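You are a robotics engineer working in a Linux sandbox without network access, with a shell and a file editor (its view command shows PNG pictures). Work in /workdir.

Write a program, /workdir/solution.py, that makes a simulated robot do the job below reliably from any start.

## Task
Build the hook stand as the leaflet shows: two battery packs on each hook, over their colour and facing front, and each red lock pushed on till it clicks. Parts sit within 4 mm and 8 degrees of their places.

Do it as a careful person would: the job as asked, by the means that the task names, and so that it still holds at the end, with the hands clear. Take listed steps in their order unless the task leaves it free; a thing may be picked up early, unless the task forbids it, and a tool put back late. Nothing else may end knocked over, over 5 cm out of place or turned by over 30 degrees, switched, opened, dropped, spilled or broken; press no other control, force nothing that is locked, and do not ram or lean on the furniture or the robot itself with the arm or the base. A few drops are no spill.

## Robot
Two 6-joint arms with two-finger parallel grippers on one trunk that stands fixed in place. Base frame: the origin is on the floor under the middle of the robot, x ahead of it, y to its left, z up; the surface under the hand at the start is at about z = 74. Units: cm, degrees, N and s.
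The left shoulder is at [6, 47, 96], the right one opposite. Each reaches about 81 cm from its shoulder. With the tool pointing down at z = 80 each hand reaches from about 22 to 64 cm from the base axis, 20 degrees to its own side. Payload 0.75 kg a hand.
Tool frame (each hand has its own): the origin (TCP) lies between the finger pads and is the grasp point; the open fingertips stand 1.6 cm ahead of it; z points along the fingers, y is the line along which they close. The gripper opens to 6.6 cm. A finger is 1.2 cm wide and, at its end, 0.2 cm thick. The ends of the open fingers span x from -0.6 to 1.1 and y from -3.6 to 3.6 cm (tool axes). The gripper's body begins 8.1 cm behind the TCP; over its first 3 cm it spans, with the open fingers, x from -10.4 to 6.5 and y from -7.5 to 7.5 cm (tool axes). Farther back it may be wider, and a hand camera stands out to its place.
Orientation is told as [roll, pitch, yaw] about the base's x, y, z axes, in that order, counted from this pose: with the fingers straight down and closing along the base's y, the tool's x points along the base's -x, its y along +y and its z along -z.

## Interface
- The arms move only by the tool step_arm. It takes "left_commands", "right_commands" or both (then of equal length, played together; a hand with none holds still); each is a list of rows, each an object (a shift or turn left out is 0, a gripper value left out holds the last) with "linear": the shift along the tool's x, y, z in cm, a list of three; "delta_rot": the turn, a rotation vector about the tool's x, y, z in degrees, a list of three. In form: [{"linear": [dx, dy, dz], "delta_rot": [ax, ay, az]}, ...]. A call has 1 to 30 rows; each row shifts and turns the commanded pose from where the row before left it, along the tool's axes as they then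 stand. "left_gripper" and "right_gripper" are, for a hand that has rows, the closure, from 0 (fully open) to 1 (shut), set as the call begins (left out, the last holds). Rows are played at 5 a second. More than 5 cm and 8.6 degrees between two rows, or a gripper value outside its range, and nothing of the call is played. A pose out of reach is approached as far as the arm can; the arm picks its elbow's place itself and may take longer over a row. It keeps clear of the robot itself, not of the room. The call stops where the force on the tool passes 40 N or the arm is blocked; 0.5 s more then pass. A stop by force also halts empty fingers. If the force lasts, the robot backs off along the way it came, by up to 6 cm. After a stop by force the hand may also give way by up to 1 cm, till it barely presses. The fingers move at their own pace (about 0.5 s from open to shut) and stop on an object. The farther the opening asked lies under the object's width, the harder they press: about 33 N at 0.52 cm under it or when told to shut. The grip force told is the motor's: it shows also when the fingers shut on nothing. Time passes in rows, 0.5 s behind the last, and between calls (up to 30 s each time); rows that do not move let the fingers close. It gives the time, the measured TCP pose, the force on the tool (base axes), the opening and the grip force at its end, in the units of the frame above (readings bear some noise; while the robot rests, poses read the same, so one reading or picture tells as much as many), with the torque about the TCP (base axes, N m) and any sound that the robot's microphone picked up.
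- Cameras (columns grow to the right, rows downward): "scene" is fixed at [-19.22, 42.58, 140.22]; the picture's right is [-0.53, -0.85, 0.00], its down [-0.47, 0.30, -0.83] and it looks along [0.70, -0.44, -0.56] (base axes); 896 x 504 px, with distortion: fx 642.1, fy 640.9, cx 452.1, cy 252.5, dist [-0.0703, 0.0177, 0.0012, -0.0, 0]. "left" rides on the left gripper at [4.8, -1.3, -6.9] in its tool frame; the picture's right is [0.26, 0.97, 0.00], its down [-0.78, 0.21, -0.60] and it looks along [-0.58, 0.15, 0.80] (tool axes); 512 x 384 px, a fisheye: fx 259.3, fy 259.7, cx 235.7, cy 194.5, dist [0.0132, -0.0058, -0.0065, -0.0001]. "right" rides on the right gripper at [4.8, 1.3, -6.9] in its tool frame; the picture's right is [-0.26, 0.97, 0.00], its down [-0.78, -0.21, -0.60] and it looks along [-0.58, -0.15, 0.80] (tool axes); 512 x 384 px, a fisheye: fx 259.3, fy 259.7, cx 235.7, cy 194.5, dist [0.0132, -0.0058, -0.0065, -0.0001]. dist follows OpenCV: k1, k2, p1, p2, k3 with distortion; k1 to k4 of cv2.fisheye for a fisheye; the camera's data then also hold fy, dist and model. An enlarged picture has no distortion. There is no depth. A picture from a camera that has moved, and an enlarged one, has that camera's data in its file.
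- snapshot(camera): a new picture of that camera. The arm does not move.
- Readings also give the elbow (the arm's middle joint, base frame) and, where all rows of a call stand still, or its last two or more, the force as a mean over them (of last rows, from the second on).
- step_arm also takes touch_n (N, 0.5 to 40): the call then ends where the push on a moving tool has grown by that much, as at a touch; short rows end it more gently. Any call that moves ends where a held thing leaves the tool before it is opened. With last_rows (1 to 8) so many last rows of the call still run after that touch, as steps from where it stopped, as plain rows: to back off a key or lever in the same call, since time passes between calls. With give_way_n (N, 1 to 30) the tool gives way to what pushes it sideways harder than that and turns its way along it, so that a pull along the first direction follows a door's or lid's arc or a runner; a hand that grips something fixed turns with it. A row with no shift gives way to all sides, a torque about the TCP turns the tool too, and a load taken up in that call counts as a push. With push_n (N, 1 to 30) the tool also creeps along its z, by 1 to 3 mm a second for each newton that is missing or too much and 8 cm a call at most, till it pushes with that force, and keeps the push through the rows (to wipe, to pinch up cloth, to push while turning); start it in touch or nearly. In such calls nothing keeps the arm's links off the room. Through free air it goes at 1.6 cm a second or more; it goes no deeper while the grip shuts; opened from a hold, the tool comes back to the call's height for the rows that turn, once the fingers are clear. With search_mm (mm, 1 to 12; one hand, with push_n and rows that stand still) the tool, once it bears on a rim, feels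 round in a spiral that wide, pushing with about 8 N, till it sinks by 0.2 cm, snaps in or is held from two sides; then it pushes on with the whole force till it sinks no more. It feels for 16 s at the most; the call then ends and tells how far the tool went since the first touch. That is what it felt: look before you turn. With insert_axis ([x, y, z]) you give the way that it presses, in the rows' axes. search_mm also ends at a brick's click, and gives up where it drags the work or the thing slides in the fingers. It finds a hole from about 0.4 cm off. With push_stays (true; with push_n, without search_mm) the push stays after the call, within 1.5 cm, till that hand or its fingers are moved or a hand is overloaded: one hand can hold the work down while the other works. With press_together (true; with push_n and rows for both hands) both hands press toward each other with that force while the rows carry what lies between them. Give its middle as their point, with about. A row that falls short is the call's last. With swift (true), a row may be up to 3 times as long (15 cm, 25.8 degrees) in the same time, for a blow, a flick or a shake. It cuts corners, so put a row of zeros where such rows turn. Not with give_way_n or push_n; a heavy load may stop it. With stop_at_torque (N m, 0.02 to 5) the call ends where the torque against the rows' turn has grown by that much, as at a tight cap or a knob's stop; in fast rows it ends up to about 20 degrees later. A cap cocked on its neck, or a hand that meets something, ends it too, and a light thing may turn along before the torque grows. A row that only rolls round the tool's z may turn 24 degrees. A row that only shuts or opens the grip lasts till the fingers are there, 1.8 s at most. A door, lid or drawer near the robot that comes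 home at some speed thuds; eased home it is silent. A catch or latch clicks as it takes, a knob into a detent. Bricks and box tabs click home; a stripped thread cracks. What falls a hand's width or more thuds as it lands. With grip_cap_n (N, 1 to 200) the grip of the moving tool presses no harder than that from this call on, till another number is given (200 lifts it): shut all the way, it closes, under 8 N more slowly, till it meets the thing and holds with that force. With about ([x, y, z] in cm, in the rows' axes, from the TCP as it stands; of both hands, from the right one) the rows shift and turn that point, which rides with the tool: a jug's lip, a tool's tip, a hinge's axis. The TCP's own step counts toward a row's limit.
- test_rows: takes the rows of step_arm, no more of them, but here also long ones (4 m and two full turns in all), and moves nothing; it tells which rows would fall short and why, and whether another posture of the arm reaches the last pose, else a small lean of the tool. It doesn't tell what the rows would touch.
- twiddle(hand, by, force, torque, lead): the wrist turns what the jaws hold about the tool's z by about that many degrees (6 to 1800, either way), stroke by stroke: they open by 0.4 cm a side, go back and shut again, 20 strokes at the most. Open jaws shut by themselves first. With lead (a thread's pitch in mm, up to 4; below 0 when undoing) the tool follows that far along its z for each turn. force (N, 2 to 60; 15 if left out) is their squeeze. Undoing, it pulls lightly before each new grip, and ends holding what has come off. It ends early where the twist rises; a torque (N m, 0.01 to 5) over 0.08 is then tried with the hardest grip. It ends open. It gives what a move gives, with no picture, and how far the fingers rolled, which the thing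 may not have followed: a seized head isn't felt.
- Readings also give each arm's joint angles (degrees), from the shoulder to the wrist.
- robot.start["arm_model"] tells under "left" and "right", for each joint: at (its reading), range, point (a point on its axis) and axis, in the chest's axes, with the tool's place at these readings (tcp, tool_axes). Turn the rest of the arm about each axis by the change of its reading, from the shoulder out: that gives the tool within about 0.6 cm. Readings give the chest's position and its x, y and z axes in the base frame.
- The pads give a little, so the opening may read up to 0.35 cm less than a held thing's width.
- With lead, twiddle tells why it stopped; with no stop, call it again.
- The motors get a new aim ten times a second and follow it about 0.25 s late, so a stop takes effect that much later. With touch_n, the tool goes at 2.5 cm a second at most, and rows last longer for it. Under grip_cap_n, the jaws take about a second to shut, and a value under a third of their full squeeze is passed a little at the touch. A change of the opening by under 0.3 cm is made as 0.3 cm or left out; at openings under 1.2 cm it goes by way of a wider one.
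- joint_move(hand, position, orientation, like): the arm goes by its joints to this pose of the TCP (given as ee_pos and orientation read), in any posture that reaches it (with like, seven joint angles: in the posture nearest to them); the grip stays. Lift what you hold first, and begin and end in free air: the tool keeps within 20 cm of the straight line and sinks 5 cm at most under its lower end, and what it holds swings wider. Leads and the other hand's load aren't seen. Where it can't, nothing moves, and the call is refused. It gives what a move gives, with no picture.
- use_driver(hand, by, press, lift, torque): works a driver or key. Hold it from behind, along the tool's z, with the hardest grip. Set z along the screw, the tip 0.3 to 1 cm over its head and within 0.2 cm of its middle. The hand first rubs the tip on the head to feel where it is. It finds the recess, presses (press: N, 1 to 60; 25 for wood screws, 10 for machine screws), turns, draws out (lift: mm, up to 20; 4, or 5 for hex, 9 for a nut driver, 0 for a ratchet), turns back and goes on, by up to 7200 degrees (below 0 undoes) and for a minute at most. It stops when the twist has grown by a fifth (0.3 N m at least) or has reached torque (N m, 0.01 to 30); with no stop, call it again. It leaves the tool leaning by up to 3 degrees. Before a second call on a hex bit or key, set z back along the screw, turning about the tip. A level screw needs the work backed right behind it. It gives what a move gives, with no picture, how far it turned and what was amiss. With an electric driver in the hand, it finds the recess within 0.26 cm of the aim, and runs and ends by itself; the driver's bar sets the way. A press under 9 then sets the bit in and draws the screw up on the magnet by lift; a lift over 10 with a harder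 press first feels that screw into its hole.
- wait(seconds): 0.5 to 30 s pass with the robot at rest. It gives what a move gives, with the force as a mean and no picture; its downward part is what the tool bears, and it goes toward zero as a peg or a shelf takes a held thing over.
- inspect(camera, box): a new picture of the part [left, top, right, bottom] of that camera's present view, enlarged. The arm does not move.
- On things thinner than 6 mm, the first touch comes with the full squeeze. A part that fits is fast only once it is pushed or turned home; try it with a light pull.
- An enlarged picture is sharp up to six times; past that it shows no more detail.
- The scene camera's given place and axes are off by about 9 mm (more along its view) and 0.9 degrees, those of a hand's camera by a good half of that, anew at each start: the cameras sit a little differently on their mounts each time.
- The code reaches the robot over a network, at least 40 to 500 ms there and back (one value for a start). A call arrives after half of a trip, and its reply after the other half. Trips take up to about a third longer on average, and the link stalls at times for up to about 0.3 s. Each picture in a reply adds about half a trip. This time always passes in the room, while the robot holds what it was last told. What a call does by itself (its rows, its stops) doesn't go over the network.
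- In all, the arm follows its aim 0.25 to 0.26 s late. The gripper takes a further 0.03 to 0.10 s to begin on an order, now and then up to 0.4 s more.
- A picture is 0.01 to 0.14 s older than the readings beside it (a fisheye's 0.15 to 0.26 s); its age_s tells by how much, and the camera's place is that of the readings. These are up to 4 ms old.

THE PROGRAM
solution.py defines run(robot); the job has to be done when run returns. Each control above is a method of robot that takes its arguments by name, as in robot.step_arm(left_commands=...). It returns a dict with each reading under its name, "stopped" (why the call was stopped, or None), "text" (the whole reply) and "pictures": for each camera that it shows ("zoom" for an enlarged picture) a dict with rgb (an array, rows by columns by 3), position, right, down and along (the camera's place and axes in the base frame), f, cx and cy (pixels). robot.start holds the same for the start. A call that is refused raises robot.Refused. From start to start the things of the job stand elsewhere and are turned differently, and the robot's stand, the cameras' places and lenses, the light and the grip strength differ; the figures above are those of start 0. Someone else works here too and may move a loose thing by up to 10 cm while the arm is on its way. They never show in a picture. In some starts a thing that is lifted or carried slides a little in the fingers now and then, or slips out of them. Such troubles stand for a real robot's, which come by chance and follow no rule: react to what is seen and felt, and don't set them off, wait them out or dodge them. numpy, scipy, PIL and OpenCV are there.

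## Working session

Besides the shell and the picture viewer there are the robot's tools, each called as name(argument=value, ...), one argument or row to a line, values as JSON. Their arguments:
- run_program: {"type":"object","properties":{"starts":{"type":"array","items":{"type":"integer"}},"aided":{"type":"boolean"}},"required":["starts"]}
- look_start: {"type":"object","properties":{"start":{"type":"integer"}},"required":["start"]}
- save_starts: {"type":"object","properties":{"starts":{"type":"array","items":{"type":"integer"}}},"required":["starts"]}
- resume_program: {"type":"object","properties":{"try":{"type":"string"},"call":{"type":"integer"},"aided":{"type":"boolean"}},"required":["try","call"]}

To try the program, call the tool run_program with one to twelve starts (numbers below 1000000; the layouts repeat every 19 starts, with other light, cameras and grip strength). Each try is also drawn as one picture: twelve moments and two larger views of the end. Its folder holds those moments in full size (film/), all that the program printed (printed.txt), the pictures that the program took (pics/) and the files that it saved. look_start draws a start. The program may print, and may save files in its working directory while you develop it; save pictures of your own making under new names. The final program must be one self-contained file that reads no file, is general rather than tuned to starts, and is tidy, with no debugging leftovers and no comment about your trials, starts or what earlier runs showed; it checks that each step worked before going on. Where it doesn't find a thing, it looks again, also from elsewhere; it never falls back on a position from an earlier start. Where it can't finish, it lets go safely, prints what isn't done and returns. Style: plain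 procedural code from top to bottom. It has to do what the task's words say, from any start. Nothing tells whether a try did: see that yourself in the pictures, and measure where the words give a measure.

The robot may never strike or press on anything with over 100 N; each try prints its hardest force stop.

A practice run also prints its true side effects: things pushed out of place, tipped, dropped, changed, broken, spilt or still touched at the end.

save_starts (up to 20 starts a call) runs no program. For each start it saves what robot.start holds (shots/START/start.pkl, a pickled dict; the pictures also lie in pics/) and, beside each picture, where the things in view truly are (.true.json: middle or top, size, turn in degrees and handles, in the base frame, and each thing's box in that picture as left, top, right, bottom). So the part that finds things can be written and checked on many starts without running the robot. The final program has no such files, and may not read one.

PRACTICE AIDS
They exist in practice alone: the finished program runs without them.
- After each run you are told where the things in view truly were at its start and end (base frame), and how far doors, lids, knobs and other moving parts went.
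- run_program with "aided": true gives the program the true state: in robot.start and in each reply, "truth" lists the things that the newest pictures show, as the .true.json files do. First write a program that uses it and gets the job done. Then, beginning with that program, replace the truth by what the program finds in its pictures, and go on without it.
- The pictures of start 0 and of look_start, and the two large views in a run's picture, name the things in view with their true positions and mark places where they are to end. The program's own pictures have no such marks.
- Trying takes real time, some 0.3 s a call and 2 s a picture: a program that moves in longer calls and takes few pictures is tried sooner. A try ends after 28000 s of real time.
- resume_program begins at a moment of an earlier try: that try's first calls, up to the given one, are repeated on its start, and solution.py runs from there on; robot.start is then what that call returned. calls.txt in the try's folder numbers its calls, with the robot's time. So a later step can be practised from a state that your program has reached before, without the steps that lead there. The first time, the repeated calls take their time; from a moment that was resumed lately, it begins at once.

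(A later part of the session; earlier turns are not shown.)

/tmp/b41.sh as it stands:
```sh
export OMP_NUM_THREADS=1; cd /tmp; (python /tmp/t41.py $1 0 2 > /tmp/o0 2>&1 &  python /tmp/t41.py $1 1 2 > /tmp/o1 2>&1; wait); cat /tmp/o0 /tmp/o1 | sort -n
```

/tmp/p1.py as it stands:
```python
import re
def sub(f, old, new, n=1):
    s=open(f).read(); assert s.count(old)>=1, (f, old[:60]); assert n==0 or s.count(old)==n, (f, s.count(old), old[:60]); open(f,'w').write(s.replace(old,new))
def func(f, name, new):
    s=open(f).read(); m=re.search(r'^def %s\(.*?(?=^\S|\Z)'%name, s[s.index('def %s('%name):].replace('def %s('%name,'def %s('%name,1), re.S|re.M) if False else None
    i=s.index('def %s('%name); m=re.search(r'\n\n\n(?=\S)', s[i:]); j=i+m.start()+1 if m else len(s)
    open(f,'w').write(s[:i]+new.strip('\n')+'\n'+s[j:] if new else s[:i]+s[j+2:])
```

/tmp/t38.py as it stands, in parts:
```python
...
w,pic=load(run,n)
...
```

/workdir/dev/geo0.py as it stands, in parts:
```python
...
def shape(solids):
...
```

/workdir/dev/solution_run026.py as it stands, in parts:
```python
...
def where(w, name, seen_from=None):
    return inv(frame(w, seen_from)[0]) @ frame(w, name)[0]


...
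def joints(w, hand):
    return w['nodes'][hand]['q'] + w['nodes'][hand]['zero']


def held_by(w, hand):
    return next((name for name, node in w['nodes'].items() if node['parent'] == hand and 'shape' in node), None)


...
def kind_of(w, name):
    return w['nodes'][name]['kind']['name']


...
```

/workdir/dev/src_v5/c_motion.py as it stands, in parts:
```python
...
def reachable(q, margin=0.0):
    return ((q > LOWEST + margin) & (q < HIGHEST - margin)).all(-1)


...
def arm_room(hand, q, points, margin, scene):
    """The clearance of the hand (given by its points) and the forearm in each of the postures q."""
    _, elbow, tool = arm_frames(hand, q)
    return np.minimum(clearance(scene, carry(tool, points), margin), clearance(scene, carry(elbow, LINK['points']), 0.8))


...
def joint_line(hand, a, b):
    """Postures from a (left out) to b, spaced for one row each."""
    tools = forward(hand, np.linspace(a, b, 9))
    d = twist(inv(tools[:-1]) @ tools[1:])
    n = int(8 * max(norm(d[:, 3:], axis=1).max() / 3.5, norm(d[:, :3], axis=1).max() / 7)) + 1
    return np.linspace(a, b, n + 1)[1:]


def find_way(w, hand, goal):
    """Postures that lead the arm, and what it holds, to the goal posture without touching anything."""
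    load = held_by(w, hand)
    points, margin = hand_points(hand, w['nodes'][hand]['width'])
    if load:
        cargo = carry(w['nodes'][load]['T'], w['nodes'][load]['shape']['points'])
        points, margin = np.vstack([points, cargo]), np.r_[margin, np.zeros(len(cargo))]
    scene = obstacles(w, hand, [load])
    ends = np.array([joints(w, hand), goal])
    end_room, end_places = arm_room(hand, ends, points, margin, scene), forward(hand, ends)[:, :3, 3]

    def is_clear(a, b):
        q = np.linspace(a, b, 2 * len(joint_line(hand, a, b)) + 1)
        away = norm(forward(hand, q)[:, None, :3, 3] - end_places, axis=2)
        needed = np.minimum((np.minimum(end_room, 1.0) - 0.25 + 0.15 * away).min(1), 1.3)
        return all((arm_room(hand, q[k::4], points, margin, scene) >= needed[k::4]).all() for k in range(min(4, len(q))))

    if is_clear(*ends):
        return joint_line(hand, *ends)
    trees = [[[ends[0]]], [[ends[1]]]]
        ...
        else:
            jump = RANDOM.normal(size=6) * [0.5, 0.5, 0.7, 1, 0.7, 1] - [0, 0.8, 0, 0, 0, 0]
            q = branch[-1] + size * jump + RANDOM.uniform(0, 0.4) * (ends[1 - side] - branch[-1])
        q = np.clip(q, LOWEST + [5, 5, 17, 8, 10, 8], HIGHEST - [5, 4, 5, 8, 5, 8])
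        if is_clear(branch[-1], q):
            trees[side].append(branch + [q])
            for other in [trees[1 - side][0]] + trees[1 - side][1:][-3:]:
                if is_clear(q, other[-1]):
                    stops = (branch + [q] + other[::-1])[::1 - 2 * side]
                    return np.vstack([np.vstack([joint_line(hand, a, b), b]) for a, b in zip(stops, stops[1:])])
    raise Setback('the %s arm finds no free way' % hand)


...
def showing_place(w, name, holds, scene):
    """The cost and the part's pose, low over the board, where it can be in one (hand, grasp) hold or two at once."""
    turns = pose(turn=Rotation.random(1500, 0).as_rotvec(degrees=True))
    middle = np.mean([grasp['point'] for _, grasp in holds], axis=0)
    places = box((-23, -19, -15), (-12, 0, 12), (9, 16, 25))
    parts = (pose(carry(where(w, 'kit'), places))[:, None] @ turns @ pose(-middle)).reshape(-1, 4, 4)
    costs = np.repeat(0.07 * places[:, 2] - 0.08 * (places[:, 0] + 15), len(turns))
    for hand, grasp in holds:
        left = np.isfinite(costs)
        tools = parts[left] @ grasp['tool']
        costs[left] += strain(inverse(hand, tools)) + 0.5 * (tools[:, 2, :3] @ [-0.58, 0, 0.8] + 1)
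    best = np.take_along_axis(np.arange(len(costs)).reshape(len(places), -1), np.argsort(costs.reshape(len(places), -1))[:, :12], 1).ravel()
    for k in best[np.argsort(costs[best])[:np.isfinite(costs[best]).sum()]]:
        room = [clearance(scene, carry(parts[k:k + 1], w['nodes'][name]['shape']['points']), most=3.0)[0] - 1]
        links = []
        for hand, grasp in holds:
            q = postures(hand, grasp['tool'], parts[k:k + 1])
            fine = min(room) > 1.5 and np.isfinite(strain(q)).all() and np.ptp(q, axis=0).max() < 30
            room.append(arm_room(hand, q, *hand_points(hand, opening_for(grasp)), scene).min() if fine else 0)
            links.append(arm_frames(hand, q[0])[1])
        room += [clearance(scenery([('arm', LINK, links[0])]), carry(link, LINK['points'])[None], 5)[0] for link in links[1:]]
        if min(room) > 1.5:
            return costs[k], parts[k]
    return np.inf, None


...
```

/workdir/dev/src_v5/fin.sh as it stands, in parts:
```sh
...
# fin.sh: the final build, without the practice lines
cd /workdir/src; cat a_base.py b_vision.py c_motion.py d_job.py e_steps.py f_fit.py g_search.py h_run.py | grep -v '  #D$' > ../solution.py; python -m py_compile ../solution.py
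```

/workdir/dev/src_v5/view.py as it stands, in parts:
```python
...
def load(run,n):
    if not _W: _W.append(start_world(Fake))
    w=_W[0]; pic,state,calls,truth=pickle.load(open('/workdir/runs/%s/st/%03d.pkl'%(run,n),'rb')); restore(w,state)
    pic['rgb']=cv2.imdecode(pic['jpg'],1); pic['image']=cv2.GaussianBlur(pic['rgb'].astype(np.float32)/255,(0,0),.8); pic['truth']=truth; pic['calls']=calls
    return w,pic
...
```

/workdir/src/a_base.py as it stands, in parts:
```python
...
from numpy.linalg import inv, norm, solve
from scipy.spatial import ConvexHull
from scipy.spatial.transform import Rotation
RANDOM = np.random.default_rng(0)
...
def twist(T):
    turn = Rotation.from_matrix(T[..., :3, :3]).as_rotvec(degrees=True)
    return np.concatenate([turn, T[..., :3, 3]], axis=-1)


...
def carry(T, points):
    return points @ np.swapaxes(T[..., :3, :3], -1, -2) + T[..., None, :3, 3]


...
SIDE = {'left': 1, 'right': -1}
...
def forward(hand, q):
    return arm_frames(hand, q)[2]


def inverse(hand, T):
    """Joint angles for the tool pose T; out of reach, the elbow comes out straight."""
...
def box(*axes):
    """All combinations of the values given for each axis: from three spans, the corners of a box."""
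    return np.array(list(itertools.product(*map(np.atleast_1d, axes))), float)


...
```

```bash
cd /workdir; cat src/f_fit.py | head -150; grep -n "def kit_solids" -A32 src/a_base.py
```

```text
# ---------------------------------------------------------------- mounting parts

# For each kind of part: the points that must be in place, the axes across its way in, the step of that way at
# which it has entered, what to photograph (from its place), and its play there or how it settles when let go.
MOUNTING = {
    'bar': ([(0, -16, 0), (0, 16, 0)], [0, 1], 2, box(span(1), span(17), (0, 7)), (0.05, 0.7, 0.1, 0.04, 0.07, 0.03)),
    'hook': ([(0, -1.2, -2), (0, 1.2, -2)], [0, 1], 4, box((-6, 3), span(4), (-3, 5)), (0.3, 0.5, 1.2, 0.02, 0.08, 0.03)),
    'pack': ([(0, 0, HOLE_MIDDLE)], [1, 2], 2, box((-6.5, 4), span(5), (-3, 7)), (2, 3, 3, 0.15, 0.1, 0.1)),
    'lock': ([(1, 0, 0)], [1, 2], 2, box((-3, 5), span(3.5), span(3.5)), (2, 2, 2, 0.1, 0.1, 0.1))}


def steps_of_job():
    """For each part, in the leaflet's order: what it is mounted on, and its pose there."""
    hooks = ['hook %d' % (k + 1) for k in range(4)]
    steps = {'crossbar': ('stand', pose((0, 0, BAR_SEAT)))}
    steps.update({hook: ('crossbar', pose((0, y, NOTCH_FLOOR))) for hook, y in zip(hooks, LABELS.values())})
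    for turn, x in ((1, -3.05), (2, -5.45)):
        steps.update({'%s pack %d' % (colour, turn): (hook, PEG @ pose((x, 0, -HANG_POINT))) for hook, colour in zip(hooks, LABELS)})
    steps.update({hook.replace('hook', 'lock'): (hook, PEG @ pose((PEG_TIP + 0.08, 0, 0))) for hook in hooks})
    return steps


STEPS = steps_of_job()


def kind_of(w, name):
    return w['nodes'][name]['kind']['name']


def way_in(w, name):
    """A part's poses, in its base's frame, from clear of its place, by the mouth, to home."""
    goal = STEPS[name][1]
    tip, up = PEG_TIP - goal[0, 3], HANG_POINT - HOLE_MIDDLE
    return goal @ pose({
        'bar': [(0, 0, 3.6), (0, 0, 2.5), (0, 0, 1.3), (0, 0, -0.1)],
        'hook': [(-0.3, 0, 3.6), (-0.3, 0, 2.7), (-0.3, 0, 2.05), (0.1, 0, 2.05), (0, 0, 1), (0, 0, -0.1)],
        'pack': [(tip - 1.5, 0, up), (tip - 0.45, 0, up), (tip + 1, 0, up), (0, 0, up), (0, 0, 0.08)],
        'lock': [(-2.6, 0, 0), (-1.5, 0, 0), (-0.4, 0, 0), (0, 0, 0)]}[kind_of(w, name)])


def distance_from_home(w, name):
    """How far the part's key points and middle are from their places; 20 degrees count as 1 cm."""
    (base, goal), node = STEPS[name], w['nodes'][name]
    points = MOUNTING[kind_of(w, name)][0] + [node['shape']['points'].mean(0)]
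    goals = goal @ node['kind']['symmetries']
    turns = norm(twist(inv(goals) @ where(w, name, base))[:, :3] * [len(goals) < 3, 1, 1], axis=1)
    return min(max(norm(misses(w, name, base, G, points), axis=1).max(), turn / 20) for G, turn in zip(goals, turns))


def is_done(w, name):
    node = w['nodes'][name]
    in_place = node['parent'] == STEPS[name][0] and not node.get('lost') and distance_from_home(w, name) < 0.33
    return in_place and (kind_of(w, name) != 'lock' or node.get('clicked', False))


def is_engaged(w, name):
    """Whether the part is far enough into its seat, or onto its peg, to stay there."""
    (base, goal), kind = STEPS[name], kind_of(w, name)
    keys = np.array(MOUNTING[kind][0], float)
    if kind in ('pack', 'lock'):
        x, y, z = carry(inv(PEG) @ where(w, name, base), keys)[0]
        return PEG_TIP - 0.1 < x < 0 and np.hypot(y, z) < 0.9
    goals = goal @ w['nodes'][name]['kind']['symmetries']
    return any((np.abs(misses(w, name, base, G, keys)) < [0.5, 0.5, 1.6]).all() for G in goals)


def seat(w, name, within=0.3):
    """A bar, hook or lock that is about in its place is taken to sit there, within its play."""
    if name in STEPS and kind_of(w, name) != 'pack' and distance_from_home(w, name) < within:
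        put(w, name, *STEPS[name], MOUNTING[kind_of(w, name)][4])


def hand_bodies(w, hand, T):
    """A gripper that lets its part go at the tool pose T and backs off."""
    return [body for tool in (T, backed_off(T)) for body in gripper_bodies(hand, tool, opening_for(w['nodes'][hand]['grasp']))]


def watch(w, name):
    """Posts the free hand where it sees the held part meet its base; returns the cameras to use."""
    hand, base = w['nodes'][name]['parent'], STEPS[name][0]
    keys, way = np.array(MOUNTING[kind_of(w, name)][0], float), way_in(w, name)
    points = np.vstack([points_of(w, name, base), carry(where(w, base) @ way[1], keys)])
    near = [norm(points[:, None] - carry(T, keys), axis=2).min(1) < 2 for T in (where(w, name), where(w, base) @ way[2])]
    points = points[near[0] | near[1]]
    unlike = [view_of(w, hand, points), 0.8 * view_of(w, 'scene', points)]
    unlike += [LEFT, UP] if kind_of(w, name) == 'bar' else []
    busy = hand_bodies(w, hand, tool_for(w, name, base, way[-1]))
    return (hand, OTHER[hand], 'scene') if aim_camera(w, OTHER[hand], points, unlike, busy) else (hand, 'scene')


def check(w, name, eyes, slid=0.0):
    """Looks at a held part together with its base.  A hold in which the part has turned far is not trusted."""
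    (base, goal), node = STEPS[name], w['nodes'][name]
    may_have_slid(w, name, slid)
    confirm(w, eyes, name, base, points=carry(where(w, base) @ goal, MOUNTING[kind_of(w, name)][3]))
    grasp = w['nodes'][node['parent']]['grasp']
    if norm(twist(grasp['tool'] @ node['T'])[:3]) > 17:
        grasp['cost'] += 3
        raise Setback('the %s has turned in the fingers' % name)


def front_votes(name, T, views):
    """Above zero if the pack at this pose shows lettering on its front or the white barcode on its back; below, if not."""
    votes, colour = 0, TINTS[MATERIALS.index(name.split()[0]), :2]
    for picture, camera, bodies in views:
        facing = unit((T - camera)[:3, 3]) @ T[:3, 0]
        band, card = (carry(T, box(-0.125 * np.sign(facing), y, z)) for y, z in
                      ((np.linspace(-2.2, 2.2, 23), np.linspace(1.75, 2.45, 5)), ((-2.4, -2, -1.6, 1.6, 2, 2.4), (3.7, 4, 4.3))))
        at = [project(picture, carry(inv(camera), points))[None] for points in (band, card)]
        on_band, on_card = (tint(pixels(picture['image'], some))[0, :, :2] @ colour / (colour @ colour) for some in at)
        in_view = ((at[0] > 0) & (at[0] < picture['image'].shape[1::-1])).all() and share_seen(scenery(bodies), camera[:3, 3], band) > 0.9
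        if in_view and np.median(on_card) > 0.45:
            most_colour = np.percentile(on_band.reshape(23, 5).mean(1), 90) / np.median(on_card)
            votes += facing * abs(facing) * np.clip((most_colour - 0.38) / 0.1, -1, 1)
    return votes


def check_front(w, name):
    """Makes sure that a held pack which has been out of sight is not back to front."""
    hand, T = w['nodes'][name]['parent'], where(w, name)
    band = carry(T, box(0, np.linspace(-2.2, 2.2, 5), (1.8, 2.4)))
    eyes = [hand, 'scene'] + [OTHER[hand]] * aim_camera(w, OTHER[hand], band, T[:3, 1:3].T)
    pictures = [take_picture(w, eye, points_of(w, name)) for eye in eyes]
    may_have_slid(w, name)
    seen = observe(w, pictures, [name]).get(name, 0) > 0.6
    others = [body for body in all_bodies(w) if body[0] != name]
    views = [(picture, where(w, picture['camera']), others) for picture in pictures]
    print('front votes', [round(float(front_votes(name, where(w, name), [v])), 2) for v in views], stamp())  #D
    if seen and front_votes(name, where(w, name), views) < -0.15:
        rename_frame(w, name, spin('z', 180))
        raise Setback('the %s is back to front' % name)


def enter(w, name, eyes):
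    """Lines the held part up with the mouth of its place and moves it in a little way.

    A lock that will not go on is taken to have its hole at the other end.
    """
    hand, base, way = w['nodes'][name]['parent'], STEPS[name][0], way_in(w, name)
    keys, across, inside = MOUNTING[kind_of(w, name)][:3]
    is_lock = kind_of(w, name) == 'lock'
    for _ in range(2 if is_lock and w['nodes'][name].get('either way round') else 4):
        settle(w, hand, tool_for(w, name, base, way[0]), within=0.3)
        for _ in range(2):
            check(w, name, eyes)
            for _ in range(4):
                off = np.abs(misses(w, name, base, way[1], keys)).max(0)
                if off[across].max() < 0.1 and off.max() < 0.25:
236:def kit_solids():
237-    solids = [('table', box((-29.3, 50), (-100, 60), (-4, -0.8))),
238-              ('board', box((-24.4, 9.45), span(42.95), (-0.8, 0))),
239-              ('wood', box(span(0.48, 3.5), (-42, -20), (0, 5.45))),
240-              ('vague', np.vstack([box((14, 38), (-26, 33), -0.8), box((23.5, 30), (-26, 33), 30)]))]
241-    for s in (1, -1):
242-        solids += [('vague', box(span(0.3, x + s * 1.2), span(1.9, y), (0, 2))) for x, y, _ in PACK_SLOTS]
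243-        solids += [('vague', box(span(0.8, -13.5), span(0.2, y + s * 1.15), (0, 0.3))) for y in RACK_PLACES]
244-        solids += [('vague', box(span(0.25, -20 + s * 0.85), span(1, y), (0, 1))) for y in (12, -12)]
245-    return solids
246-
247-
248-def stand_solids():
249-    solids = [('dark', box((-12.43, 4.5), span(16.98), (0, 0.6)))]
250-    solids += [(colour, box(span(1.38, -10.67), span(2.98, y), (0.3, 0.61))) for colour, y in LABELS.items()]
251-    for s in (1, -1):
252-        post = [box(span(1), (14.6, 16.8), (0.3, BAR_SEAT)), capped(span(0.65), (16.2, 16.8), (12, 16.68), 0, 0.15, 0.22)]
253-        post += [capped((0.55, 1), (14.6, 16.8), (12, 16.68), 0.15, 0.15, 0.22) * [t, 1, 1] for t in (1, -1)]
254-        solids += [('dark', corners * [1, s, 1]) for corners in post]
255-    return solids
256-
257-
258-def bar_solids():
259-    ends = np.r_[-16.1, np.ravel([span(1.32, y) for y in sorted(LABELS.values())]), 16.1].reshape(-1, 2)
260-    teeth = [('white', capped(span(0.5), y, (2.2, 3.1), 0.18, 0.18, 0.35)) for y in ends]
261-    return [('white', box(span(0.5), span(16.1), (0, NOTCH_FLOOR)))] + teeth
262-
263-
264-def hook_solids():
265-    y = span(1.2)
266-    peg = carry(PEG, lathe([(PEG_TIP, 0.11), (PEG_TIP + 0.25, 0.203), (-0.7, 0.203)], 12))
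267-    clip = box((-0.88, -0.55), y, (-2.29, 0.1)), box((0.53, 0.81), y, (-1.9, 0.1)), box((-0.88, 0.81), y, (0, 0.28))
268-    return [('steel', corners) for corners in clip] + [('wire', peg)]
```

```bash
cd /workdir/src; cp -r /workdir/src /workdir/dev/src_v6; cat > /tmp/e1.py <<'EOF'
exec(open('/tmp/p1.py').read())
f='c_motion.py'
sub(f,'''def find_way(w, hand, goal):
''','''def hazard(points):
    """From 0 to 1: how readily a part that slips at these points (kit's frame) falls behind the stand or off the table."""
    scatter = 1 + 0.45 * points[..., 2].clip(0)
    return scatter ** 2 / (scatter ** 2 + np.minimum(points[..., 0] + 29, -points[..., 0]).clip(0) ** 2)


def low_routes(w, hand, ends, middle, count=1500):
    """Routes of four postures between two ends; first those that carry a load, with this middle, low over the open board."""
    kit = where(w, 'kit')
    first, last = carry(inv(kit) @ forward(hand, ends), middle[None])[:, 0]
    turned_by, moved_by = np.sort(RANDOM.uniform(-0.1, 1.1, (2, count, 2, 1)), 2).clip(0, 1)
    places = first + moved_by * (last - first)
    places += (RANDOM.uniform(-0.2, 1.2, (count, 2, 3)).clip(0, 1) * ([-15, 0, 4] - places) * [1, 0, 1]
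               + RANDOM.normal(0, 1.5, (count, 2, 3)))
    tools = forward(hand, ends[0] + turned_by * (ends[1] - ends[0]))
    tools[..., :3, 3] = carry(kit, places) - tools[..., :3, :3] @ middle
    stops = inverse(hand, tools)
    stops = stops[(reachable(stops, 4) & (stops[..., 4] > 12) & (stops[..., 2] > 30)).all(1)]
    stops = np.concatenate([np.linspace(*ends, 4)[None, 1:3], stops])
    routes = np.concatenate([np.tile(ends[0], (len(stops), 1, 1)), stops, np.tile(ends[1], (len(stops), 1, 1))], 1)
    tools = inv(kit) @ forward(hand, np.linspace(routes[:, :-1], routes[:, 1:], 5))
    steps, places = twist(inv(tools[:-1]) @ tools[1:]), carry(tools, middle[None])[..., 0, :]
    lengths = np.maximum(norm(steps[..., 3:], axis=-1), norm(steps[..., :3], axis=-1) / 2)
    costs = (lengths * (0.15 + hazard((places[:-1] + places[1:]) / 2))).sum((0, 2))
    costs[0] = 0.85 * costs[0] - 1
    return routes[np.argsort(costs)]


def find_way(w, hand, goal):
''')
sub(f,'''    def is_clear(a, b):
        q = np.linspace(a, b, 2 * len(joint_line(hand, a, b)) + 1)
        away = norm(forward(hand, q)[:, None, :3, 3] - end_places, axis=2)
        needed = np.minimum((np.minimum(end_room, 1.0) - 0.25 + 0.15 * away).min(1), 1.3)
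        return all((arm_room(hand, q[k::4], points, margin, scene) >= needed[k::4]).all() for k in range(min(4, len(q))))

    if is_clear(*ends):
''','''    def has_room(q, room):
        away = norm(forward(hand, q)[:, None, :3, 3] - end_places, axis=2)
        return arm_room(hand, q, points, margin, scene) >= np.minimum((np.minimum(end_room, 1.0) - 0.25 + 0.15 * away).min(1), room)

    def is_clear(a, b, room=1.3):
        q = np.linspace(a, b, 2 * len(joint_line(hand, a, b)) + 1)
        return all(has_room(q[k::4], room).all() for k in range(min(4, len(q))))

    def by_way_of(stops):
        return np.vstack([np.vstack([joint_line(hand, a, b), b]) for a, b in zip(stops, stops[1:])])

    for route in low_routes(w, hand, ends, cargo.mean(0))[:400] if load else []:
        if has_room(route[1:3], 1.8).all() and all(is_clear(a, b, 1.8) for a, b in zip(route, route[1:])):
            return by_way_of(route)
    if is_clear(*ends):
''')
sub(f,'''                    stops = (branch + [q] + other[::-1])[::1 - 2 * side]
                    return np.vstack([np.vstack([joint_line(hand, a, b), b]) for a, b in zip(stops, stops[1:])])
''','''                    return by_way_of((branch + [q] + other[::-1])[::1 - 2 * side])
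''')
sub(f,'''    places = box((-23, -19, -15), (-12, 0, 12), (9, 16, 25))
''','''    places = box((-23, -19, -15), (-12, 0, 12), (6, 10, 16, 25))
''')
sub(f,'''np.repeat(0.07 * places[:, 2] - 0.08 * (places[:, 0] + 15), len(turns))''','''np.repeat(4 * hazard(places), len(turns))''')
EOF
python /tmp/e1.py; cat dbg.py | head -120; cat mk.sh fin.sh; grep -n "def clearance" -A28 a_base.py; grep -n "def inverse" -A28 a_base.py; grep -n "^LOWEST\|^HIGHEST\|^REST\|^PACK_SLOTS\|^RACK_PLACES" a_base.py
```

```text
# ================================================================ practice harness
import pickle, time, os, sys
np.set_printoptions(precision=2, suppress=True, linewidth=200)
DBG = {'calls': 0, 'pic': 0, 'log': [], 't0': time.time(), 'wait': 0.0, 'truth': None, 'clock': 0}


say = print


def print(*a):
    if os.path.basename(sys.argv[0]) in ('view.py', 'refine.py') or sys.argv[0].startswith('/tmp/t'): say(*a)
    else:
        with open('log.txt', 'a') as f: say(*a, file=f)


class Spy:
    def __init__(s, robot):
        s.robot = robot; s.start = robot.start; s.Refused = robot.Refused

    def __getattr__(s, name):
        def call(**kw):
            t = time.time()
            try:
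                r = getattr(s.robot, name)(**kw)
            finally:
                DBG['calls'] += 1; DBG['wait'] += time.time() - t
            if r.get('truth'): DBG['truth'] = r['truth']
            DBG['clock'] = r.get('clock', DBG['clock']); DBG['last'] = r
            odd = [l for l in r.get('text', '').split('\n') if l.strip() and not l.startswith(('clock', 'left_', 'right_', 'chest', 'right joints', 'left joints', 'stops so far'))]
            if odd and name != 'inspect' or r.get('stopped'): print('   [call %d %s]' % (DBG['calls'], name), odd)
            return r
        return call


def stamp(): return '[c%d p%d %.0fs cpu%.0f]' % (DBG['calls'], DBG['pic'], time.time() - DBG['t0'], time.time() - DBG['t0'] - DBG['wait'])


def bare(w):
    nodes = {n: {k: (v['name'] if k == 'kind' else v) for k, v in node.items() if k not in ('shape', 'lens')} for n, node in w['nodes'].items()}
    return pickle.loads(pickle.dumps(dict({k: v for k, v in w.items() if k != 'robot'}, nodes=nodes)))


def restore(w, saved):
    for k, v in saved.items():
        if k not in ('nodes', 'heard'): w[k] = v
    for n, node in saved['nodes'].items():
        w['nodes'][n].pop('lost', None); w['nodes'][n].update({k: v for k, v in node.items() if k != 'kind'})


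def checkpoint(w, tag):
    pickle.dump((DBG['calls'], DBG['pic'], bare(w), {n: v['lens'] for n, v in w['nodes'].items() if 'lens' in v}, tag), open('ck_%04d.pkl' % DBG['calls'], 'wb')); print('==', tag, stamp())
    pickle.dump(DBG['events'], open('events.pkl', 'wb'))
    if not os.path.exists('start.pkl'): pickle.dump({k: v for k, v in w['robot'].start.items()}, open('start.pkl', 'wb'))


_take_picture, _measure = take_picture, measure


def take_picture(w, eye, points=None):
    picture = _take_picture(w, eye, points); DBG['pic'] += 1; picture['n'] = DBG['pic']
    zoom = DBG['last']['pictures']['zoom']
    small = {k: v for k, v in picture.items() if k != 'image'}; small['jpg'] = cv2.imencode('.jpg', zoom['rgb'], [1, 95, cv2.IMWRITE_JPEG_SAMPLING_FACTOR, cv2.IMWRITE_JPEG_SAMPLING_FACTOR_444])[1]
    state = bare(w); state['P'] = state['P'].astype(np.float64)
    os.makedirs('st', exist_ok=True); pickle.dump((small, state, DBG['calls'], DBG['truth']), open('st/%03d.pkl' % DBG['pic'], 'wb'))
    return picture


def measure(w, pictures, names, *a, **k):
    r = _measure(w, pictures, names, *a, **k)
    if r and 'jumped' in r: print('   jump', names[0], 'p%s' % pictures[0].get('n'), r['twist'][0], '%.2f' % r['support'])
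    if r: DBG['log'].append('%s%s %d %.2f (%.1f,%.2f,s%.0f)' % (names[0].replace(' pack ', '').replace(' ', ''), '+' * (len(names) > 1) + '!JUMP' * ('jumped' in r), r['points'], r['support'], norm(r['twist'][0, :3]), norm(r['twist'][0, 3:]), r['surprise']))
    return r


_observe = observe


def observe(w, pictures, *a, **k):
    s = _observe(w, pictures, *a, **k)
    if 'robot' in w and isinstance(w['robot'], Spy):
        open('fits.txt', 'a').write('p%s %s: %s\n' % (pictures[0].get('n'), ''.join(p['camera'][0] for p in pictures), '; '.join(DBG['log']))); DBG['log'].clear()
    return s


DBG['events'], DBG['depth'] = [], 0


def recorded(name):
    inner = globals()[name]

    def slim(v):
        if isinstance(v, list) and v and isinstance(v[0], dict) and 'image' in v[0]: return ('pictures', [p['n'] for p in v])
        if isinstance(v, dict) and 'left_ee_pos' in v: return {k: x for k, x in v.items() if k not in ('pictures', 'truth', 'text')}
        return v

    def outer(w, *a, **k):
        if not DBG['depth'] and isinstance(w.get('robot'), Spy): DBG['events'].append((name, pickle.loads(pickle.dumps([slim(v) for v in a])), k))
        DBG['depth'] += 1
        try:
            return inner(w, *a, **k)
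        finally:
            DBG['depth'] -= 1
    globals()[name] = outer


for _name in ('take_readings', 'loosen', 'put', 'attach', 'rename_frame', 'observe', 'measure', 'clamp', 'seat', 'may_have_slid'): recorded(_name)


_play = play
DBG['plays'] = []


def play(w, hand, path, *a, **k):
    arm = w['nodes'][hand]; before = arm['q'].copy(); aim0 = inverse(hand, arm['aim']); zero = arm['zero'].copy()
    r = _play(w, hand, path, *a, **k)
    DBG['plays'].append(dict(hand=hand, call=DBG['calls'], before=before, aim0=aim0, aim=inverse(hand, arm['aim']), path=np.array(path) - zero, after=arm['q'].copy(), free=k.get('free', True), load=held_by(w, hand), force=r[hand + '_contact_force']))
    if len(DBG['plays']) % 5 == 0: pickle.dump(DBG['plays'], open('plays.pkl', 'wb'))
    return r
#!/bin/bash
# mk.sh [extra files]: practice build
cd /workdir/src; cat a_base.py b_vision.py c_motion.py d_job.py e_steps.py f_fit.py g_search.py h_run.py "$@" > ../solution.py; python -m py_compile ../solution.py
#!/bin/bash
# fin.sh: the final build, without the practice lines
cd /workdir/src; cat a_base.py b_vision.py c_motion.py d_job.py e_steps.py f_fit.py g_search.py h_run.py | grep -v '  #D$' > ../solution.py; python -m py_compile ../solution.py
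308:def clearance(scene, points, margin=0.0, most=2.0):
309-    """For each set of points (sets x points x 3), its least distance from the scenery, less the points' margins."""
310-    least = np.full(len(points), most)
311-    margin = np.broadcast_to(margin, points.shape[1])
312-    far = most + margin.max()
313-    low, high = points.min(1)[:, None] - far, points.max(1)[:, None] + far
314-    near = ((low < scene['high']) & (high > scene['low'])).all(2)
315-    for s in np.nonzero(near.any(0))[0]:
316-        sets = np.nonzero(near[:, s])[0]
317-        inside = True
318-        for k in range(3):
319-            inside = inside & (np.abs(points[sets, :, k] - (scene['low'][s, k] + scene['high'][s, k]) / 2)
320-                               < far + (scene['high'][s, k] - scene['low'][s, k]) / 2)
321-        i, j = np.nonzero(inside)
322-        gaps = (scene['planes'][s, :, :3] @ points[sets[i], j].T + scene['planes'][s, :, 3:]).max(0)
323-        np.minimum.at(least, sets[i], gaps - margin[j])
324-    return least
103:def inverse(hand, T):
104-    """Joint angles for the tool pose T; out of reach, the elbow comes out straight."""
105-    s = SIDE[hand]
106-    x, y, z = np.moveaxis(T[..., :3, 3] - HAND * T[..., :3, 2] - SHOULDER * [1, s, 1], -1, 0)
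107-    cosine = (x * x + y * y + z * z - UPPER_ARM ** 2 - FOREARM ** 2) / (2 * UPPER_ARM * FOREARM)
108-    bend = np.arccos(np.clip(cosine, -1, 1))
109-    lean = np.arctan2(np.hypot(x, y), z) - np.arctan2(FOREARM * np.sin(bend), UPPER_ARM + FOREARM * np.cos(bend))
110-    waist = np.arctan2(y, x)
111-    M = spin('y', -np.degrees(lean + bend)) @ spin('z', -np.degrees(waist)) @ T
112-    q = [-s * waist, lean, bend, -s * np.arctan2(M[..., 1, 2], M[..., 0, 2]),
113-         np.arccos(np.clip(M[..., 2, 2], -1, 1)), -s * np.arctan2(M[..., 2, 1], -M[..., 2, 0])]
114-    return np.degrees(np.stack(q, -1)) + [0, -ELBOW_BEND, ELBOW_BEND, 0, 0, 0]
115-
116-
117-def screws(hand, q):
118-    """The tool's twist, in its own frame, for one degree of each joint (a column each)."""
119-    return twist(inv(forward(hand, q)) @ forward(hand, q + np.eye(6) * 0.01)).T / 0.01
120-
121-
122-def gravity_torque(hand, q):
123-    """The arm's own weight on each joint, in N m."""
124-    _, elbow, tool = arm_frames(hand, q + np.vstack([np.zeros(6), np.eye(6) * 0.01]))
125-    energy = 0.0981 * (0.75 * elbow[:, 2, 3] + (0.35 * tool @ [0, 0, -HAND, 1] + 0.9 * tool @ [-1.5, 0, -11.5, 1])[:, 2])
126-    return (energy[0] - energy[1:]) / np.radians(0.01)
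127-
128-
129-# ---------------------------------------------------------------- shapes, made of convex solids
130-
131-COLOURS = {
83:LOWEST = np.array([-60, -70, 23, -172, 10, -172])
84:HIGHEST = np.array([100, 68, 160, 172, 112, 172])
85:REST = np.array([5.0, -25, 120, 0, 70, 0])
223:PACK_SLOTS = [(-18.5, 22.3, 'purple'), (-18.5, 39.5, 'orange'), (-7.5, 22.3, 'teal'), (-7.5, 39.5, 'green'),
225:RACK_PLACES = [-22.2 - 5.8 * k for k in range(4)]
```

```bash
cd /workdir/src; cat view.py | head -24; ls ../runs | grep 025; cat > /tmp/t50.py <<'EOF'
src=open('/workdir/src/view.py').read().split("if __name__")[0]; exec(src)
import glob
def haz(w,hand,load,q):
    mid=carry(w['nodes'][load]['T'],w['nodes'][load]['shape']['points']).mean(0); T=inv(where(w,'kit'))@forward(hand,q); P=carry(T,mid[None])[:,0]
    d=twist(inv(T[:-1])@T[1:]); L=np.maximum(norm(d[:,3:],axis=1),norm(d[:,:3],axis=1)/2); h=hazard((P[1:]+P[:-1])/2)
    return L.sum(),(L*h).sum(),P
tot={}
for run in sys.argv[1:]:
    plays=pickle.load(open('/workdir/runs/%s/plays.pkl'%run,'rb')); fs=sorted(glob.glob('/workdir/runs/%s/st/*.pkl'%run),key=lambda f:int(os.path.basename(f)[:-4])); calls=np.array([pickle.load(open(f,'rb'))[2] for f in fs])
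    for p in plays:
        if not p['load'] or len(p['path'])<6 or norm((forward(p['hand'],p['path'][-1])-forward(p['hand'],p['before']))[:3,3])<7: continue
        n=int(os.path.basename(fs[np.searchsorted(calls,p['call'])-1])[:-4]); w,_=load(run,n); h=p['hand']; N=w['nodes']
        if held_by(w,h)!=p['load']: continue
        for o in SIDE:
            prev=[x for x in plays if x['hand']==o and x['call']<p['call']]; N[o]['q']=prev[-1]['after']; N[o]['tool']=forward(o,N[o]['q'])
        old=np.vstack([joints(w,h),p['path']+N[h]['zero']]); t=time.time()
        try: new=np.vstack([old[0],find_way(w,h,old[-1])])
        except Setback as e: say(run,p['load'],e); continue
        a,b=haz(w,h,p['load'],old),haz(w,h,p['load'],new); k=kind_of(w,p['load']); tot.setdefault(k,[]).append((a[0],a[1],b[0],b[1],time.time()-t))
        if os.environ.get('V'): say(run[9:],p['load'],h[0],'old %.0f %.0f zmax %.0f xmax %.0f| new %.0f %.0f zmax %.0f xmax %.0f'%(a[0],a[1],a[2][:,2].max(),a[2][:,0].max(),b[0],b[1],b[2][:,2].max(),b[2][:,0].max()),a[2][0].round(),a[2][-1].round(),'%.1fs'%(time.time()-t))
for k,v in tot.items(): say(k,len(v),np.mean(v,0))
EOF
V=1 OMP_NUM_THREADS=1 timeout 550 python /tmp/t50.py 025_start16
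```

```text
"""view.py run pic... : overlays of the model (before the fit: cyan, after: magenta)"""
import sys; sys.path.insert(0,'/workdir/dev')
from lg import sheet
for f in ('a_base','b_vision','c_motion','d_job','e_steps','f_fit','g_search','h_run','dbg'): exec(open('/workdir/src/%s.py'%f).read())
observe,measure,take_picture=_observe,measure,_take_picture
class Fake:
    start=pickle.load(open('/workdir/shots/0/start.pkl','rb'))
_W=[]
def load(run,n):
    if not _W: _W.append(start_world(Fake))
    w=_W[0]; pic,state,calls,truth=pickle.load(open('/workdir/runs/%s/st/%03d.pkl'%(run,n),'rb')); restore(w,state)
    pic['rgb']=cv2.imdecode(pic['jpg'],1); pic['image']=cv2.GaussianBlur(pic['rgb'].astype(np.float32)/255,(0,0),.8); pic['truth']=truth; pic['calls']=calls
    return w,pic
def overlay(w,pic,im,col,z=1):
    B=thing_bodies(w)+arm_bodies(w,'left')+arm_bodies(w,'right'); sc=scenery(B); cam=where(w,pic['camera'])
    for b in thing_bodies(w):
        o=outline(pic,cam,sc,b,7/z)
        if o:
            for p in np.round((project(pic,o[0])+.5)*z-.5).astype(int): cv2.circle(im,tuple(map(int,p)),1,col,-1)
def picture_of(run,n,mode='fit',z=1):
    w,pic=load(run,n); im=np.ascontiguousarray(cv2.resize((255*(pic['rgb']/255.)**.65).astype(np.uint8),None,fx=z,fy=z,interpolation=cv2.INTER_CUBIC))
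    if mode in('both','pre'): overlay(w,pic,im,(0,255,255),z)
    if mode in('both','fit'): observe(w,[pic]); print(n,'; '.join(DBG['log'])); DBG['log'].clear(); overlay(w,pic,im,(255,0,255),z)
    return im
025_start10
025_start12
025_start13
025_start16
025_start26
025_start4
025_start49
025_start52
025_start53
025_start55
025_start6
025_start94Traceback (most recent call last):
  File "/tmp/t50.py", line 17, in <module>
    try: new=np.vstack([old[0],find_way(w,h,old[-1])])
                               ~~~~~~~~^^^^^^^^^^^^^
  File "<string>", line 207, in find_way
  File "<string>", line 178, in low_routes
  File "<string>", line 47, in twist
  File "scipy/spatial/transform/_rotation.pyx", line 1128, in scipy.spatial.transform._rotation.Rotation.from_matrix
ValueError: Expected `matrix` to have shape (3, 3) or (N, 3, 3), got (4, 945, 3, 3, 3)
```

```bash
cd /workdir/src; sed -n 18,66p a_base.py
```

```text
# ---------------------------------------------------------------- poses

AHEAD, LEFT, UP = np.eye(3)


def pose(at=(0, 0, 0), turn=(0, 0, 0)):
    """The pose (or array of poses) with this origin and this rotation vector."""
    at, turn = np.broadcast_arrays(np.asarray(at, float), np.asarray(turn, float))
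    T = np.tile(np.eye(4), at.shape[:-1] + (1, 1))
    if turn.any():
        R = Rotation.from_rotvec(np.radians(turn).reshape(-1, 3)).as_matrix()
        T[..., :3, :3] = R.reshape(at.shape[:-1] + (3, 3))
    T[..., :3, 3] = at
    return T


def spin(axis, angle):
    """A turn (or array of turns) about the axis 'x', 'y' or 'z'."""
    i, j = {'x': (1, 2), 'y': (2, 0), 'z': (0, 1)}[axis]
    angle = np.radians(angle)
    T = np.tile(np.eye(4), np.shape(angle) + (1, 1))
    T[..., i, i] = T[..., j, j] = np.cos(angle)
    T[..., j, i] = np.sin(angle)
    T[..., i, j] = -np.sin(angle)
    return T


def twist(T):
    turn = Rotation.from_matrix(T[..., :3, :3]).as_rotvec(degrees=True)
    return np.concatenate([turn, T[..., :3, 3]], axis=-1)


def untwist(d):
    return pose(d[..., 3:], d[..., :3])


def adjoint(T):
    """Takes a small twist in the frame T into the frame that T is given in."""
    A = np.kron(np.eye(2), T[:3, :3])
    A[3:, :3] = np.radians(np.cross(T[:3, 3], T[:3, :3].T).T)
    return A


def carry(T, points):
    return points @ np.swapaxes(T[..., :3, :3], -1, -2) + T[..., None, :3, 3]


def unit(v):
```

```bash
cd /workdir/src; python - <<'EOF'
exec(open('/tmp/p1.py').read())
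sub('a_base.py','''    turn = Rotation.from_matrix(T[..., :3, :3]).as_rotvec(degrees=True)
    return np.concatenate([turn, T[..., :3, 3]], axis=-1)''','''    turn = Rotation.from_matrix(T[..., :3, :3].reshape(-1, 3, 3)).as_rotvec(degrees=True)
    return np.concatenate([turn.reshape(T.shape[:-2] + (3,)), T[..., :3, 3]], axis=-1)''')
EOF
V=1 OMP_NUM_THREADS=1 timeout 550 python /tmp/t50.py 025_start16
```

```text
16 crossbar l old 24 15 zmax 24 xmax -1| new 22 11 zmax 21 xmax -1 [-14.  -8.   9.] [-1.  0. 21.] 0.1s
16 hook 1 r old 187 159 zmax 32 xmax 10| new 182 148 zmax 27 xmax 8 [  1. -22.   8.] [-3. 11. 20.] 1.0s
16 hook 2 r old 181 180 zmax 28 xmax 6| new 215 55 zmax 21 xmax 1 [  1. -28.   8.] [-3.  4. 21.] 0.2s
16 hook 3 r old 186 181 zmax 25 xmax 6| new 194 47 zmax 21 xmax 1 [  1. -34.   8.] [-3. -4. 21.] 0.3s
16 hook 4 r old 44 44 zmax 29 xmax 5| new 51 18 zmax 21 xmax 1 [  1. -40.   8.] [ -3. -11.  21.] 0.1s
16 teal pack 1 l old 16 4 zmax 13 xmax -8| new 15 2 zmax 11 xmax -8 [-8. 22.  8.] [-12.  11.  11.] 0.1s
16 orange pack 1 l old 49 16 zmax 20 xmax -8| new 38 5 zmax 11 xmax -12 [-19.  40.   8.] [-12.   4.  11.] 0.3s
16 purple pack 1 l old 54 20 zmax 13 xmax -18| new 52 16 zmax 10 xmax -18 [-18.  22.   8.] [-19.  -2.   7.] 0.8s
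16 purple pack 1 r old 142 17 zmax 11 xmax -12| new 144 27 zmax 14 xmax -12 [-19.  -1.   7.] [-12.  -4.  11.] 0.5s
16 green pack 1 l old 91 53 zmax 20 xmax 0| new 67 32 zmax 14 xmax -8 [-8. 40.  8.] [-19.  -2.   7.] 0.7s
16 green pack 1 r old 142 27 zmax 15 xmax -12| new 141 22 zmax 11 xmax -12 [-19.  -1.   7.] [-12. -11.  11.] 0.4s
16 teal pack 2 l old 63 51 zmax 24 xmax 5| new 100 75 zmax 45 xmax 6 [ 3. 40.  8.] [-12.  11.  11.] 0.6s
16 orange pack 2 l old 63 49 zmax 24 xmax 3| new 63 43 zmax 25 xmax 3 [ 3. 31.  8.] [-12.   4.  11.] 0.5s
16 purple pack 2 l old 123 80 zmax 47 xmax -5| new 38 6 zmax 11 xmax -8 [-8. 31.  8.] [-12.  -4.  11.] 0.2s
16 green pack 2 l old 75 57 zmax 42 xmax 4| new 60 43 zmax 31 xmax 4 [ 4. 22.  8.] [-15.  11.   9.] 0.7s
16 green pack 2 r old 26 5 zmax 13 xmax -12| new 23 3 zmax 11 xmax -12 [-15.  11.   9.] [-12. -11.  11.] 0.1s
16 lock 1 r old 55 22 zmax 16 xmax -15| new 55 22 zmax 16 xmax -15 [-21. -19.   4.] [-15.  12.  16.] 0.7s
16 lock 2 r old 44 9 zmax 16 xmax -14| new 41 5 zmax 16 xmax -13 [-14. -28.   5.] [-15.  -0.  16.] 0.2s
16 lock 3 r old 40 15 zmax 21 xmax -8| new 34 3 zmax 15 xmax -13 [-14. -34.   4.] [-13.  -3.  15.] 0.0s
16 lock 4 r old 30 5 zmax 15 xmax -11| new 30 5 zmax 15 xmax -11 [-14. -39.   5.] [-13. -11.  15.] 0.1s
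bar 1 [23.69 14.7  22.18 10.62  0.06]
hook 4 [149.44 140.77 160.5   67.06   0.37]
pack 11 [76.85 34.4  67.27 24.85  0.44]
lock 4 [42.11 12.75 40.    8.78  0.24]
```

```bash
cd /workdir/src; sed -n 1,17p a_base.py; cat > /tmp/e2.py <<'EOF'
exec(open('/tmp/p1.py').read())
f='c_motion.py'
func(f,'low_routes','''
def stopovers(w, hand, ends, middle, count=600):
    """Postures between two ends, many of them with the load, which has this middle, low over the open board."""
    kit = where(w, 'kit')
    first, last = carry(inv(kit) @ forward(hand, ends), middle[None])[:, 0]
    turn, shift = RANDOM.uniform(-0.25, 1.25, (2, count, 1)).clip(0, 1)
    places = first + shift * (last - first)
    places += RANDOM.uniform(-0.3, 1.2, (count, 3)).clip(-0.1, 1) * ([-15, 0, 4] - places) * [1, 0, 1] + RANDOM.normal(0, 2, (count, 3))
    tools = forward(hand, ends[0] + turn * (ends[1] - ends[0]))
    tools[:, :3, 3] = carry(kit, places) - tools[:, :3, :3] @ middle
    q = inverse(hand, tools)
    return q[reachable(q, np.array([5, 5, 8, 4, 5, 4]))]


def safest_route(w, hand, stops, middle, is_clear):
    """The clear route by way of these postures, from the first to the second, on which a slip would do least harm."""
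    lines = np.linspace(stops[:, None], stops, 5)
    places = carry(inv(where(w, 'kit')) @ forward(hand, lines), middle[None])[..., 0, :]
    lengths = np.maximum(norm(np.diff(places, axis=0), axis=-1), np.abs(lines[1] - lines[0]).max(-1) / 2)
    costs, known = 2 + (lengths * (0.15 + hazard((places[:-1] + places[1:]) / 2))).sum(0), {}
    while len(known) < 400:
        route, onward = [0], dijkstra(costs, indices=1, return_predecessors=True)[1]
        while route[-1] != 1 and onward[route[-1]] >= 0:
            route.append(onward[route[-1]])
        for a, b in zip(route, route[1:]):
            if (a, b) not in known:
                known[a, b] = is_clear(stops[a], stops[b])
            if not known[a, b]:
                costs[a, b] = costs[b, a] = np.inf
                break
        else:
            return stops[route] if route[-1] == 1 else None
    return None
''')
sub(f,'''    for route in low_routes(w, hand, ends, cargo.mean(0))[:400] if load else []:
        if has_room(route[1:3], 1.8).all() and all(is_clear(a, b, 1.8) for a, b in zip(route, route[1:])):
            return by_way_of(route)
''','''    if load:
        stops = stopovers(w, hand, ends, cargo.mean(0))
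        stops = np.vstack([ends, stops[has_room(stops, 1.95)][:110]])
        route = safest_route(w, hand, stops, cargo.mean(0), lambda a, b: is_clear(a, b, 1.8))
        if route is not None:
            return by_way_of(route)
''')
sub('a_base.py','from scipy.spatial import','from scipy.sparse.csgraph import dijkstra\nfrom scipy.spatial import')
EOF
python /tmp/e2.py; V=1 OMP_NUM_THREADS=1 timeout 550 python /tmp/t50.py 025_start16
```

```text
"""Builds the hook stand: crossbar, four hooks, two rounds of packs, four locks.

The program keeps one estimate (a Kalman filter) of the arms' joint errors, the cameras' mounts and
the poses of all parts, and corrects it by fitting the parts' outlines to enlarged pictures.  Each
part is looked at, picked, passed to the other hand if need be, measured in the fingers, fitted and
checked.  Units are cm and degrees; poses are 4 x 4 matrices; a twist is a turn followed by a shift.
"""
import itertools

import cv2
import numpy as np
from numpy.linalg import inv, norm, solve
from scipy.spatial import ConvexHull
from scipy.spatial.transform import Rotation

RANDOM = np.random.default_rng(0)

16 crossbar l old 24 15 zmax 24 xmax -1| new 23 11 zmax 21 xmax -1 [-14.  -8.   9.] [-1.  0. 21.] 0.3s
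16 hook 1 r old 187 159 zmax 32 xmax 10| new 198 50 zmax 22 xmax 1 [  1. -22.   8.] [-3. 11. 20.] 0.4s
16 hook 2 r old 181 180 zmax 28 xmax 6| new 198 42 zmax 21 xmax 1 [  1. -28.   8.] [-3.  4. 21.] 0.2s
16 hook 3 r old 186 181 zmax 25 xmax 6| new 211 34 zmax 21 xmax 1 [  1. -34.   8.] [-3. -4. 21.] 0.3s
16 hook 4 r old 44 44 zmax 29 xmax 5| new 58 19 zmax 21 xmax 1 [  1. -40.   8.] [ -3. -11.  21.] 0.2s
16 teal pack 1 l old 16 4 zmax 13 xmax -8| new 13 2 zmax 11 xmax -8 [-8. 22.  8.] [-12.  11.  11.] 0.2s
16 orange pack 1 l old 49 16 zmax 20 xmax -8| new 39 6 zmax 11 xmax -12 [-19.  40.   8.] [-12.   4.  11.] 0.1s
16 purple pack 1 l old 54 20 zmax 13 xmax -18| new 61 11 zmax 12 xmax -16 [-18.  22.   8.] [-19.  -2.   7.] 1.1s
16 purple pack 1 r old 142 17 zmax 11 xmax -12| new 139 18 zmax 11 xmax -12 [-19.  -1.   7.] [-12.  -4.  11.] 1.5s
16 green pack 1 l old 91 53 zmax 20 xmax 0| new 104 29 zmax 26 xmax -8 [-8. 40.  8.] [-19.  -2.   7.] 1.9s
16 green pack 1 r old 142 27 zmax 15 xmax -12| new 140 14 zmax 11 xmax -12 [-19.  -1.   7.] [-12. -11.  11.] 0.7s
16 teal pack 2 l old 63 51 zmax 24 xmax 5| new 46 13 zmax 11 xmax 3 [ 3. 40.  8.] [-12.  11.  11.] 0.8s
16 orange pack 2 l old 63 49 zmax 24 xmax 3| new 37 14 zmax 11 xmax 3 [ 3. 31.  8.] [-12.   4.  11.] 0.3s
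16 purple pack 2 l old 123 80 zmax 47 xmax -5| new 40 5 zmax 11 xmax -8 [-8. 31.  8.] [-12.  -4.  11.] 0.2s
16 green pack 2 l old 75 57 zmax 42 xmax 4| new 27 11 zmax 9 xmax 4 [ 4. 22.  8.] [-15.  11.   9.] 1.0s
16 green pack 2 r old 26 5 zmax 13 xmax -12| new 23 3 zmax 11 xmax -12 [-15.  11.   9.] [-12. -11.  11.] 0.1s
16 lock 1 r old 55 22 zmax 16 xmax -15| new 54 12 zmax 16 xmax -15 [-21. -19.   4.] [-15.  12.  16.] 0.9s
16 lock 2 r old 44 9 zmax 16 xmax -14| new 42 5 zmax 16 xmax -14 [-14. -28.   5.] [-15.  -0.  16.] 0.2s
16 lock 3 r old 40 15 zmax 21 xmax -8| new 34 3 zmax 15 xmax -13 [-14. -34.   4.] [-13.  -3.  15.] 0.1s
16 lock 4 r old 30 5 zmax 15 xmax -11| new 34 3 zmax 15 xmax -13 [-14. -39.   5.] [-13. -11.  15.] 0.2s
bar 1 [23.69 14.7  22.98 10.88  0.27]
hook 4 [149.44 140.77 166.14  35.85   0.3 ]
pack 11 [76.85 34.4  60.92 11.61  0.71]
lock 4 [42.11 12.75 41.18  5.67  0.37]
```

```bash
cd /workdir/src; OMP_NUM_THREADS=1 timeout 280 python /tmp/t50.py 025_start10 025_start94 > /tmp/a1 2>&1 & cd /workdir/src; OMP_NUM_THREADS=1 timeout 280 python /tmp/t50.py 025_start52 025_start12 > /tmp/a2 2>&1; wait; cat /tmp/a1 /tmp/a2; time bash /tmp/b41.sh hook
```

```text
bar 3 [82.82 61.24 82.78 55.54  1.46]
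hook 11 [104.46  74.71 112.79  26.56   0.44]
pack 17 [86.22 52.87 62.44 14.12  0.48]
lock 13 [66.06 19.28 65.81 13.41  0.55]
bar 2 [60.4  24.49 59.17 18.68  0.47]
hook 8 [71.73 68.8  72.34 22.57  0.17]
pack 22 [79.37 34.82 70.43 15.71  0.59]
lock 9 [48.69 19.4  40.96 10.41  0.98]
0 1 hook 2 ok p83 g0.50/1.3 id 0.3 (3.3 0.90) | p87 g0.48/0.3 id 0.3 (3.0 0.84) | p89 g0.70/0.9 id - (1.7 0.66)
[17. 11.  6.] 53s
[21. 10.  5.] 65s
1 1 hook 3 ok p134 g0.71/0.6 id 0.3 (3.2 0.89) | p136 g0.86/0.5 id - (2.3 0.69)
5 14 hook 2 LOST p74 g0.50/0.4 id 0.1 (2.3 0.85) | p78 g0.48/0.2 id 1.2 (2.1 0.79) | p82 g0.21/2.0 id - (0.3 0.58)
6 14 hook 3 LOST p181 g0.39/7.6 id - (1.7 0.84) | p185 g0.61/7.6 id 7.7 (2.4 0.85) | p191 g0.34/8.3 id - (1.7 0.95)
8 15 hook 2 LOST p74 g0.43/2.6 id - (0.2 0.54) | p76 g0.53/1.0 id - (1.7 0.76) | p78 g0.29/3.6 id - (1.7 0.81)
9 15 hook 3 LOST p161 g0.53/7.6 id - (0.2 0.54) | p165 g0.47/4.6 id - (1.3 0.68) | p167 g0.61/9.7 id - (1.0 0.68)
11 16 hook 3 ok p125 g0.62/0.4 id 0.6 (2.3 0.80) | p127 g0.70/0.5 id 0.4 (3.0 0.80)
15 18 hook 2 ok p95 g0.53/1.6 id 0.7 (2.7 0.88) | p97 g0.40/1.2 id - (1.7 0.72)
16 18 hook 3 ok p142 g0.59/1.6 id 0.7 (2.4 0.85) | p148 g0.59/1.2 id 0.5 (2.2 0.83) | p150 g0.24/0.7 id - (1.8 0.83)
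20 2 hook 3 LOST p134 g0.17/16.6 id - (0.1 0.52) | p136 g0.24/10.6 id - (1.4 0.63) | p140 g0.18/14.1 id - 
23 6 hook 2 ok p92 g0.32/1.9 id - (1.4 0.87) | p96 g0.34/0.4 id - (1.2 0.83)
24 6 hook 3 ok p311 g0.16/0.8 id - (1.8 0.82) | p315 g0.19/17.2 id - (0.3 0.57) | p319 g0.52/0.6 id 0.4 (3.2 0.82)
26 8 hook 2 ok p74 g0.25/8.4 id - (1.0 0.66) | p80 g0.40/12.1 id - (0.0 0.51) | p88 g0.42/8.1 id - 
27 8 hook 3 ok p184 g0.21/3.0 id - (0.8 0.79) | p186 g0.21/2.6 id -  | p188 g0.23/1.8 id - (1.5 0.91)
real	1m5.109s
user	1m53.508s
sys	0m2.769s
```

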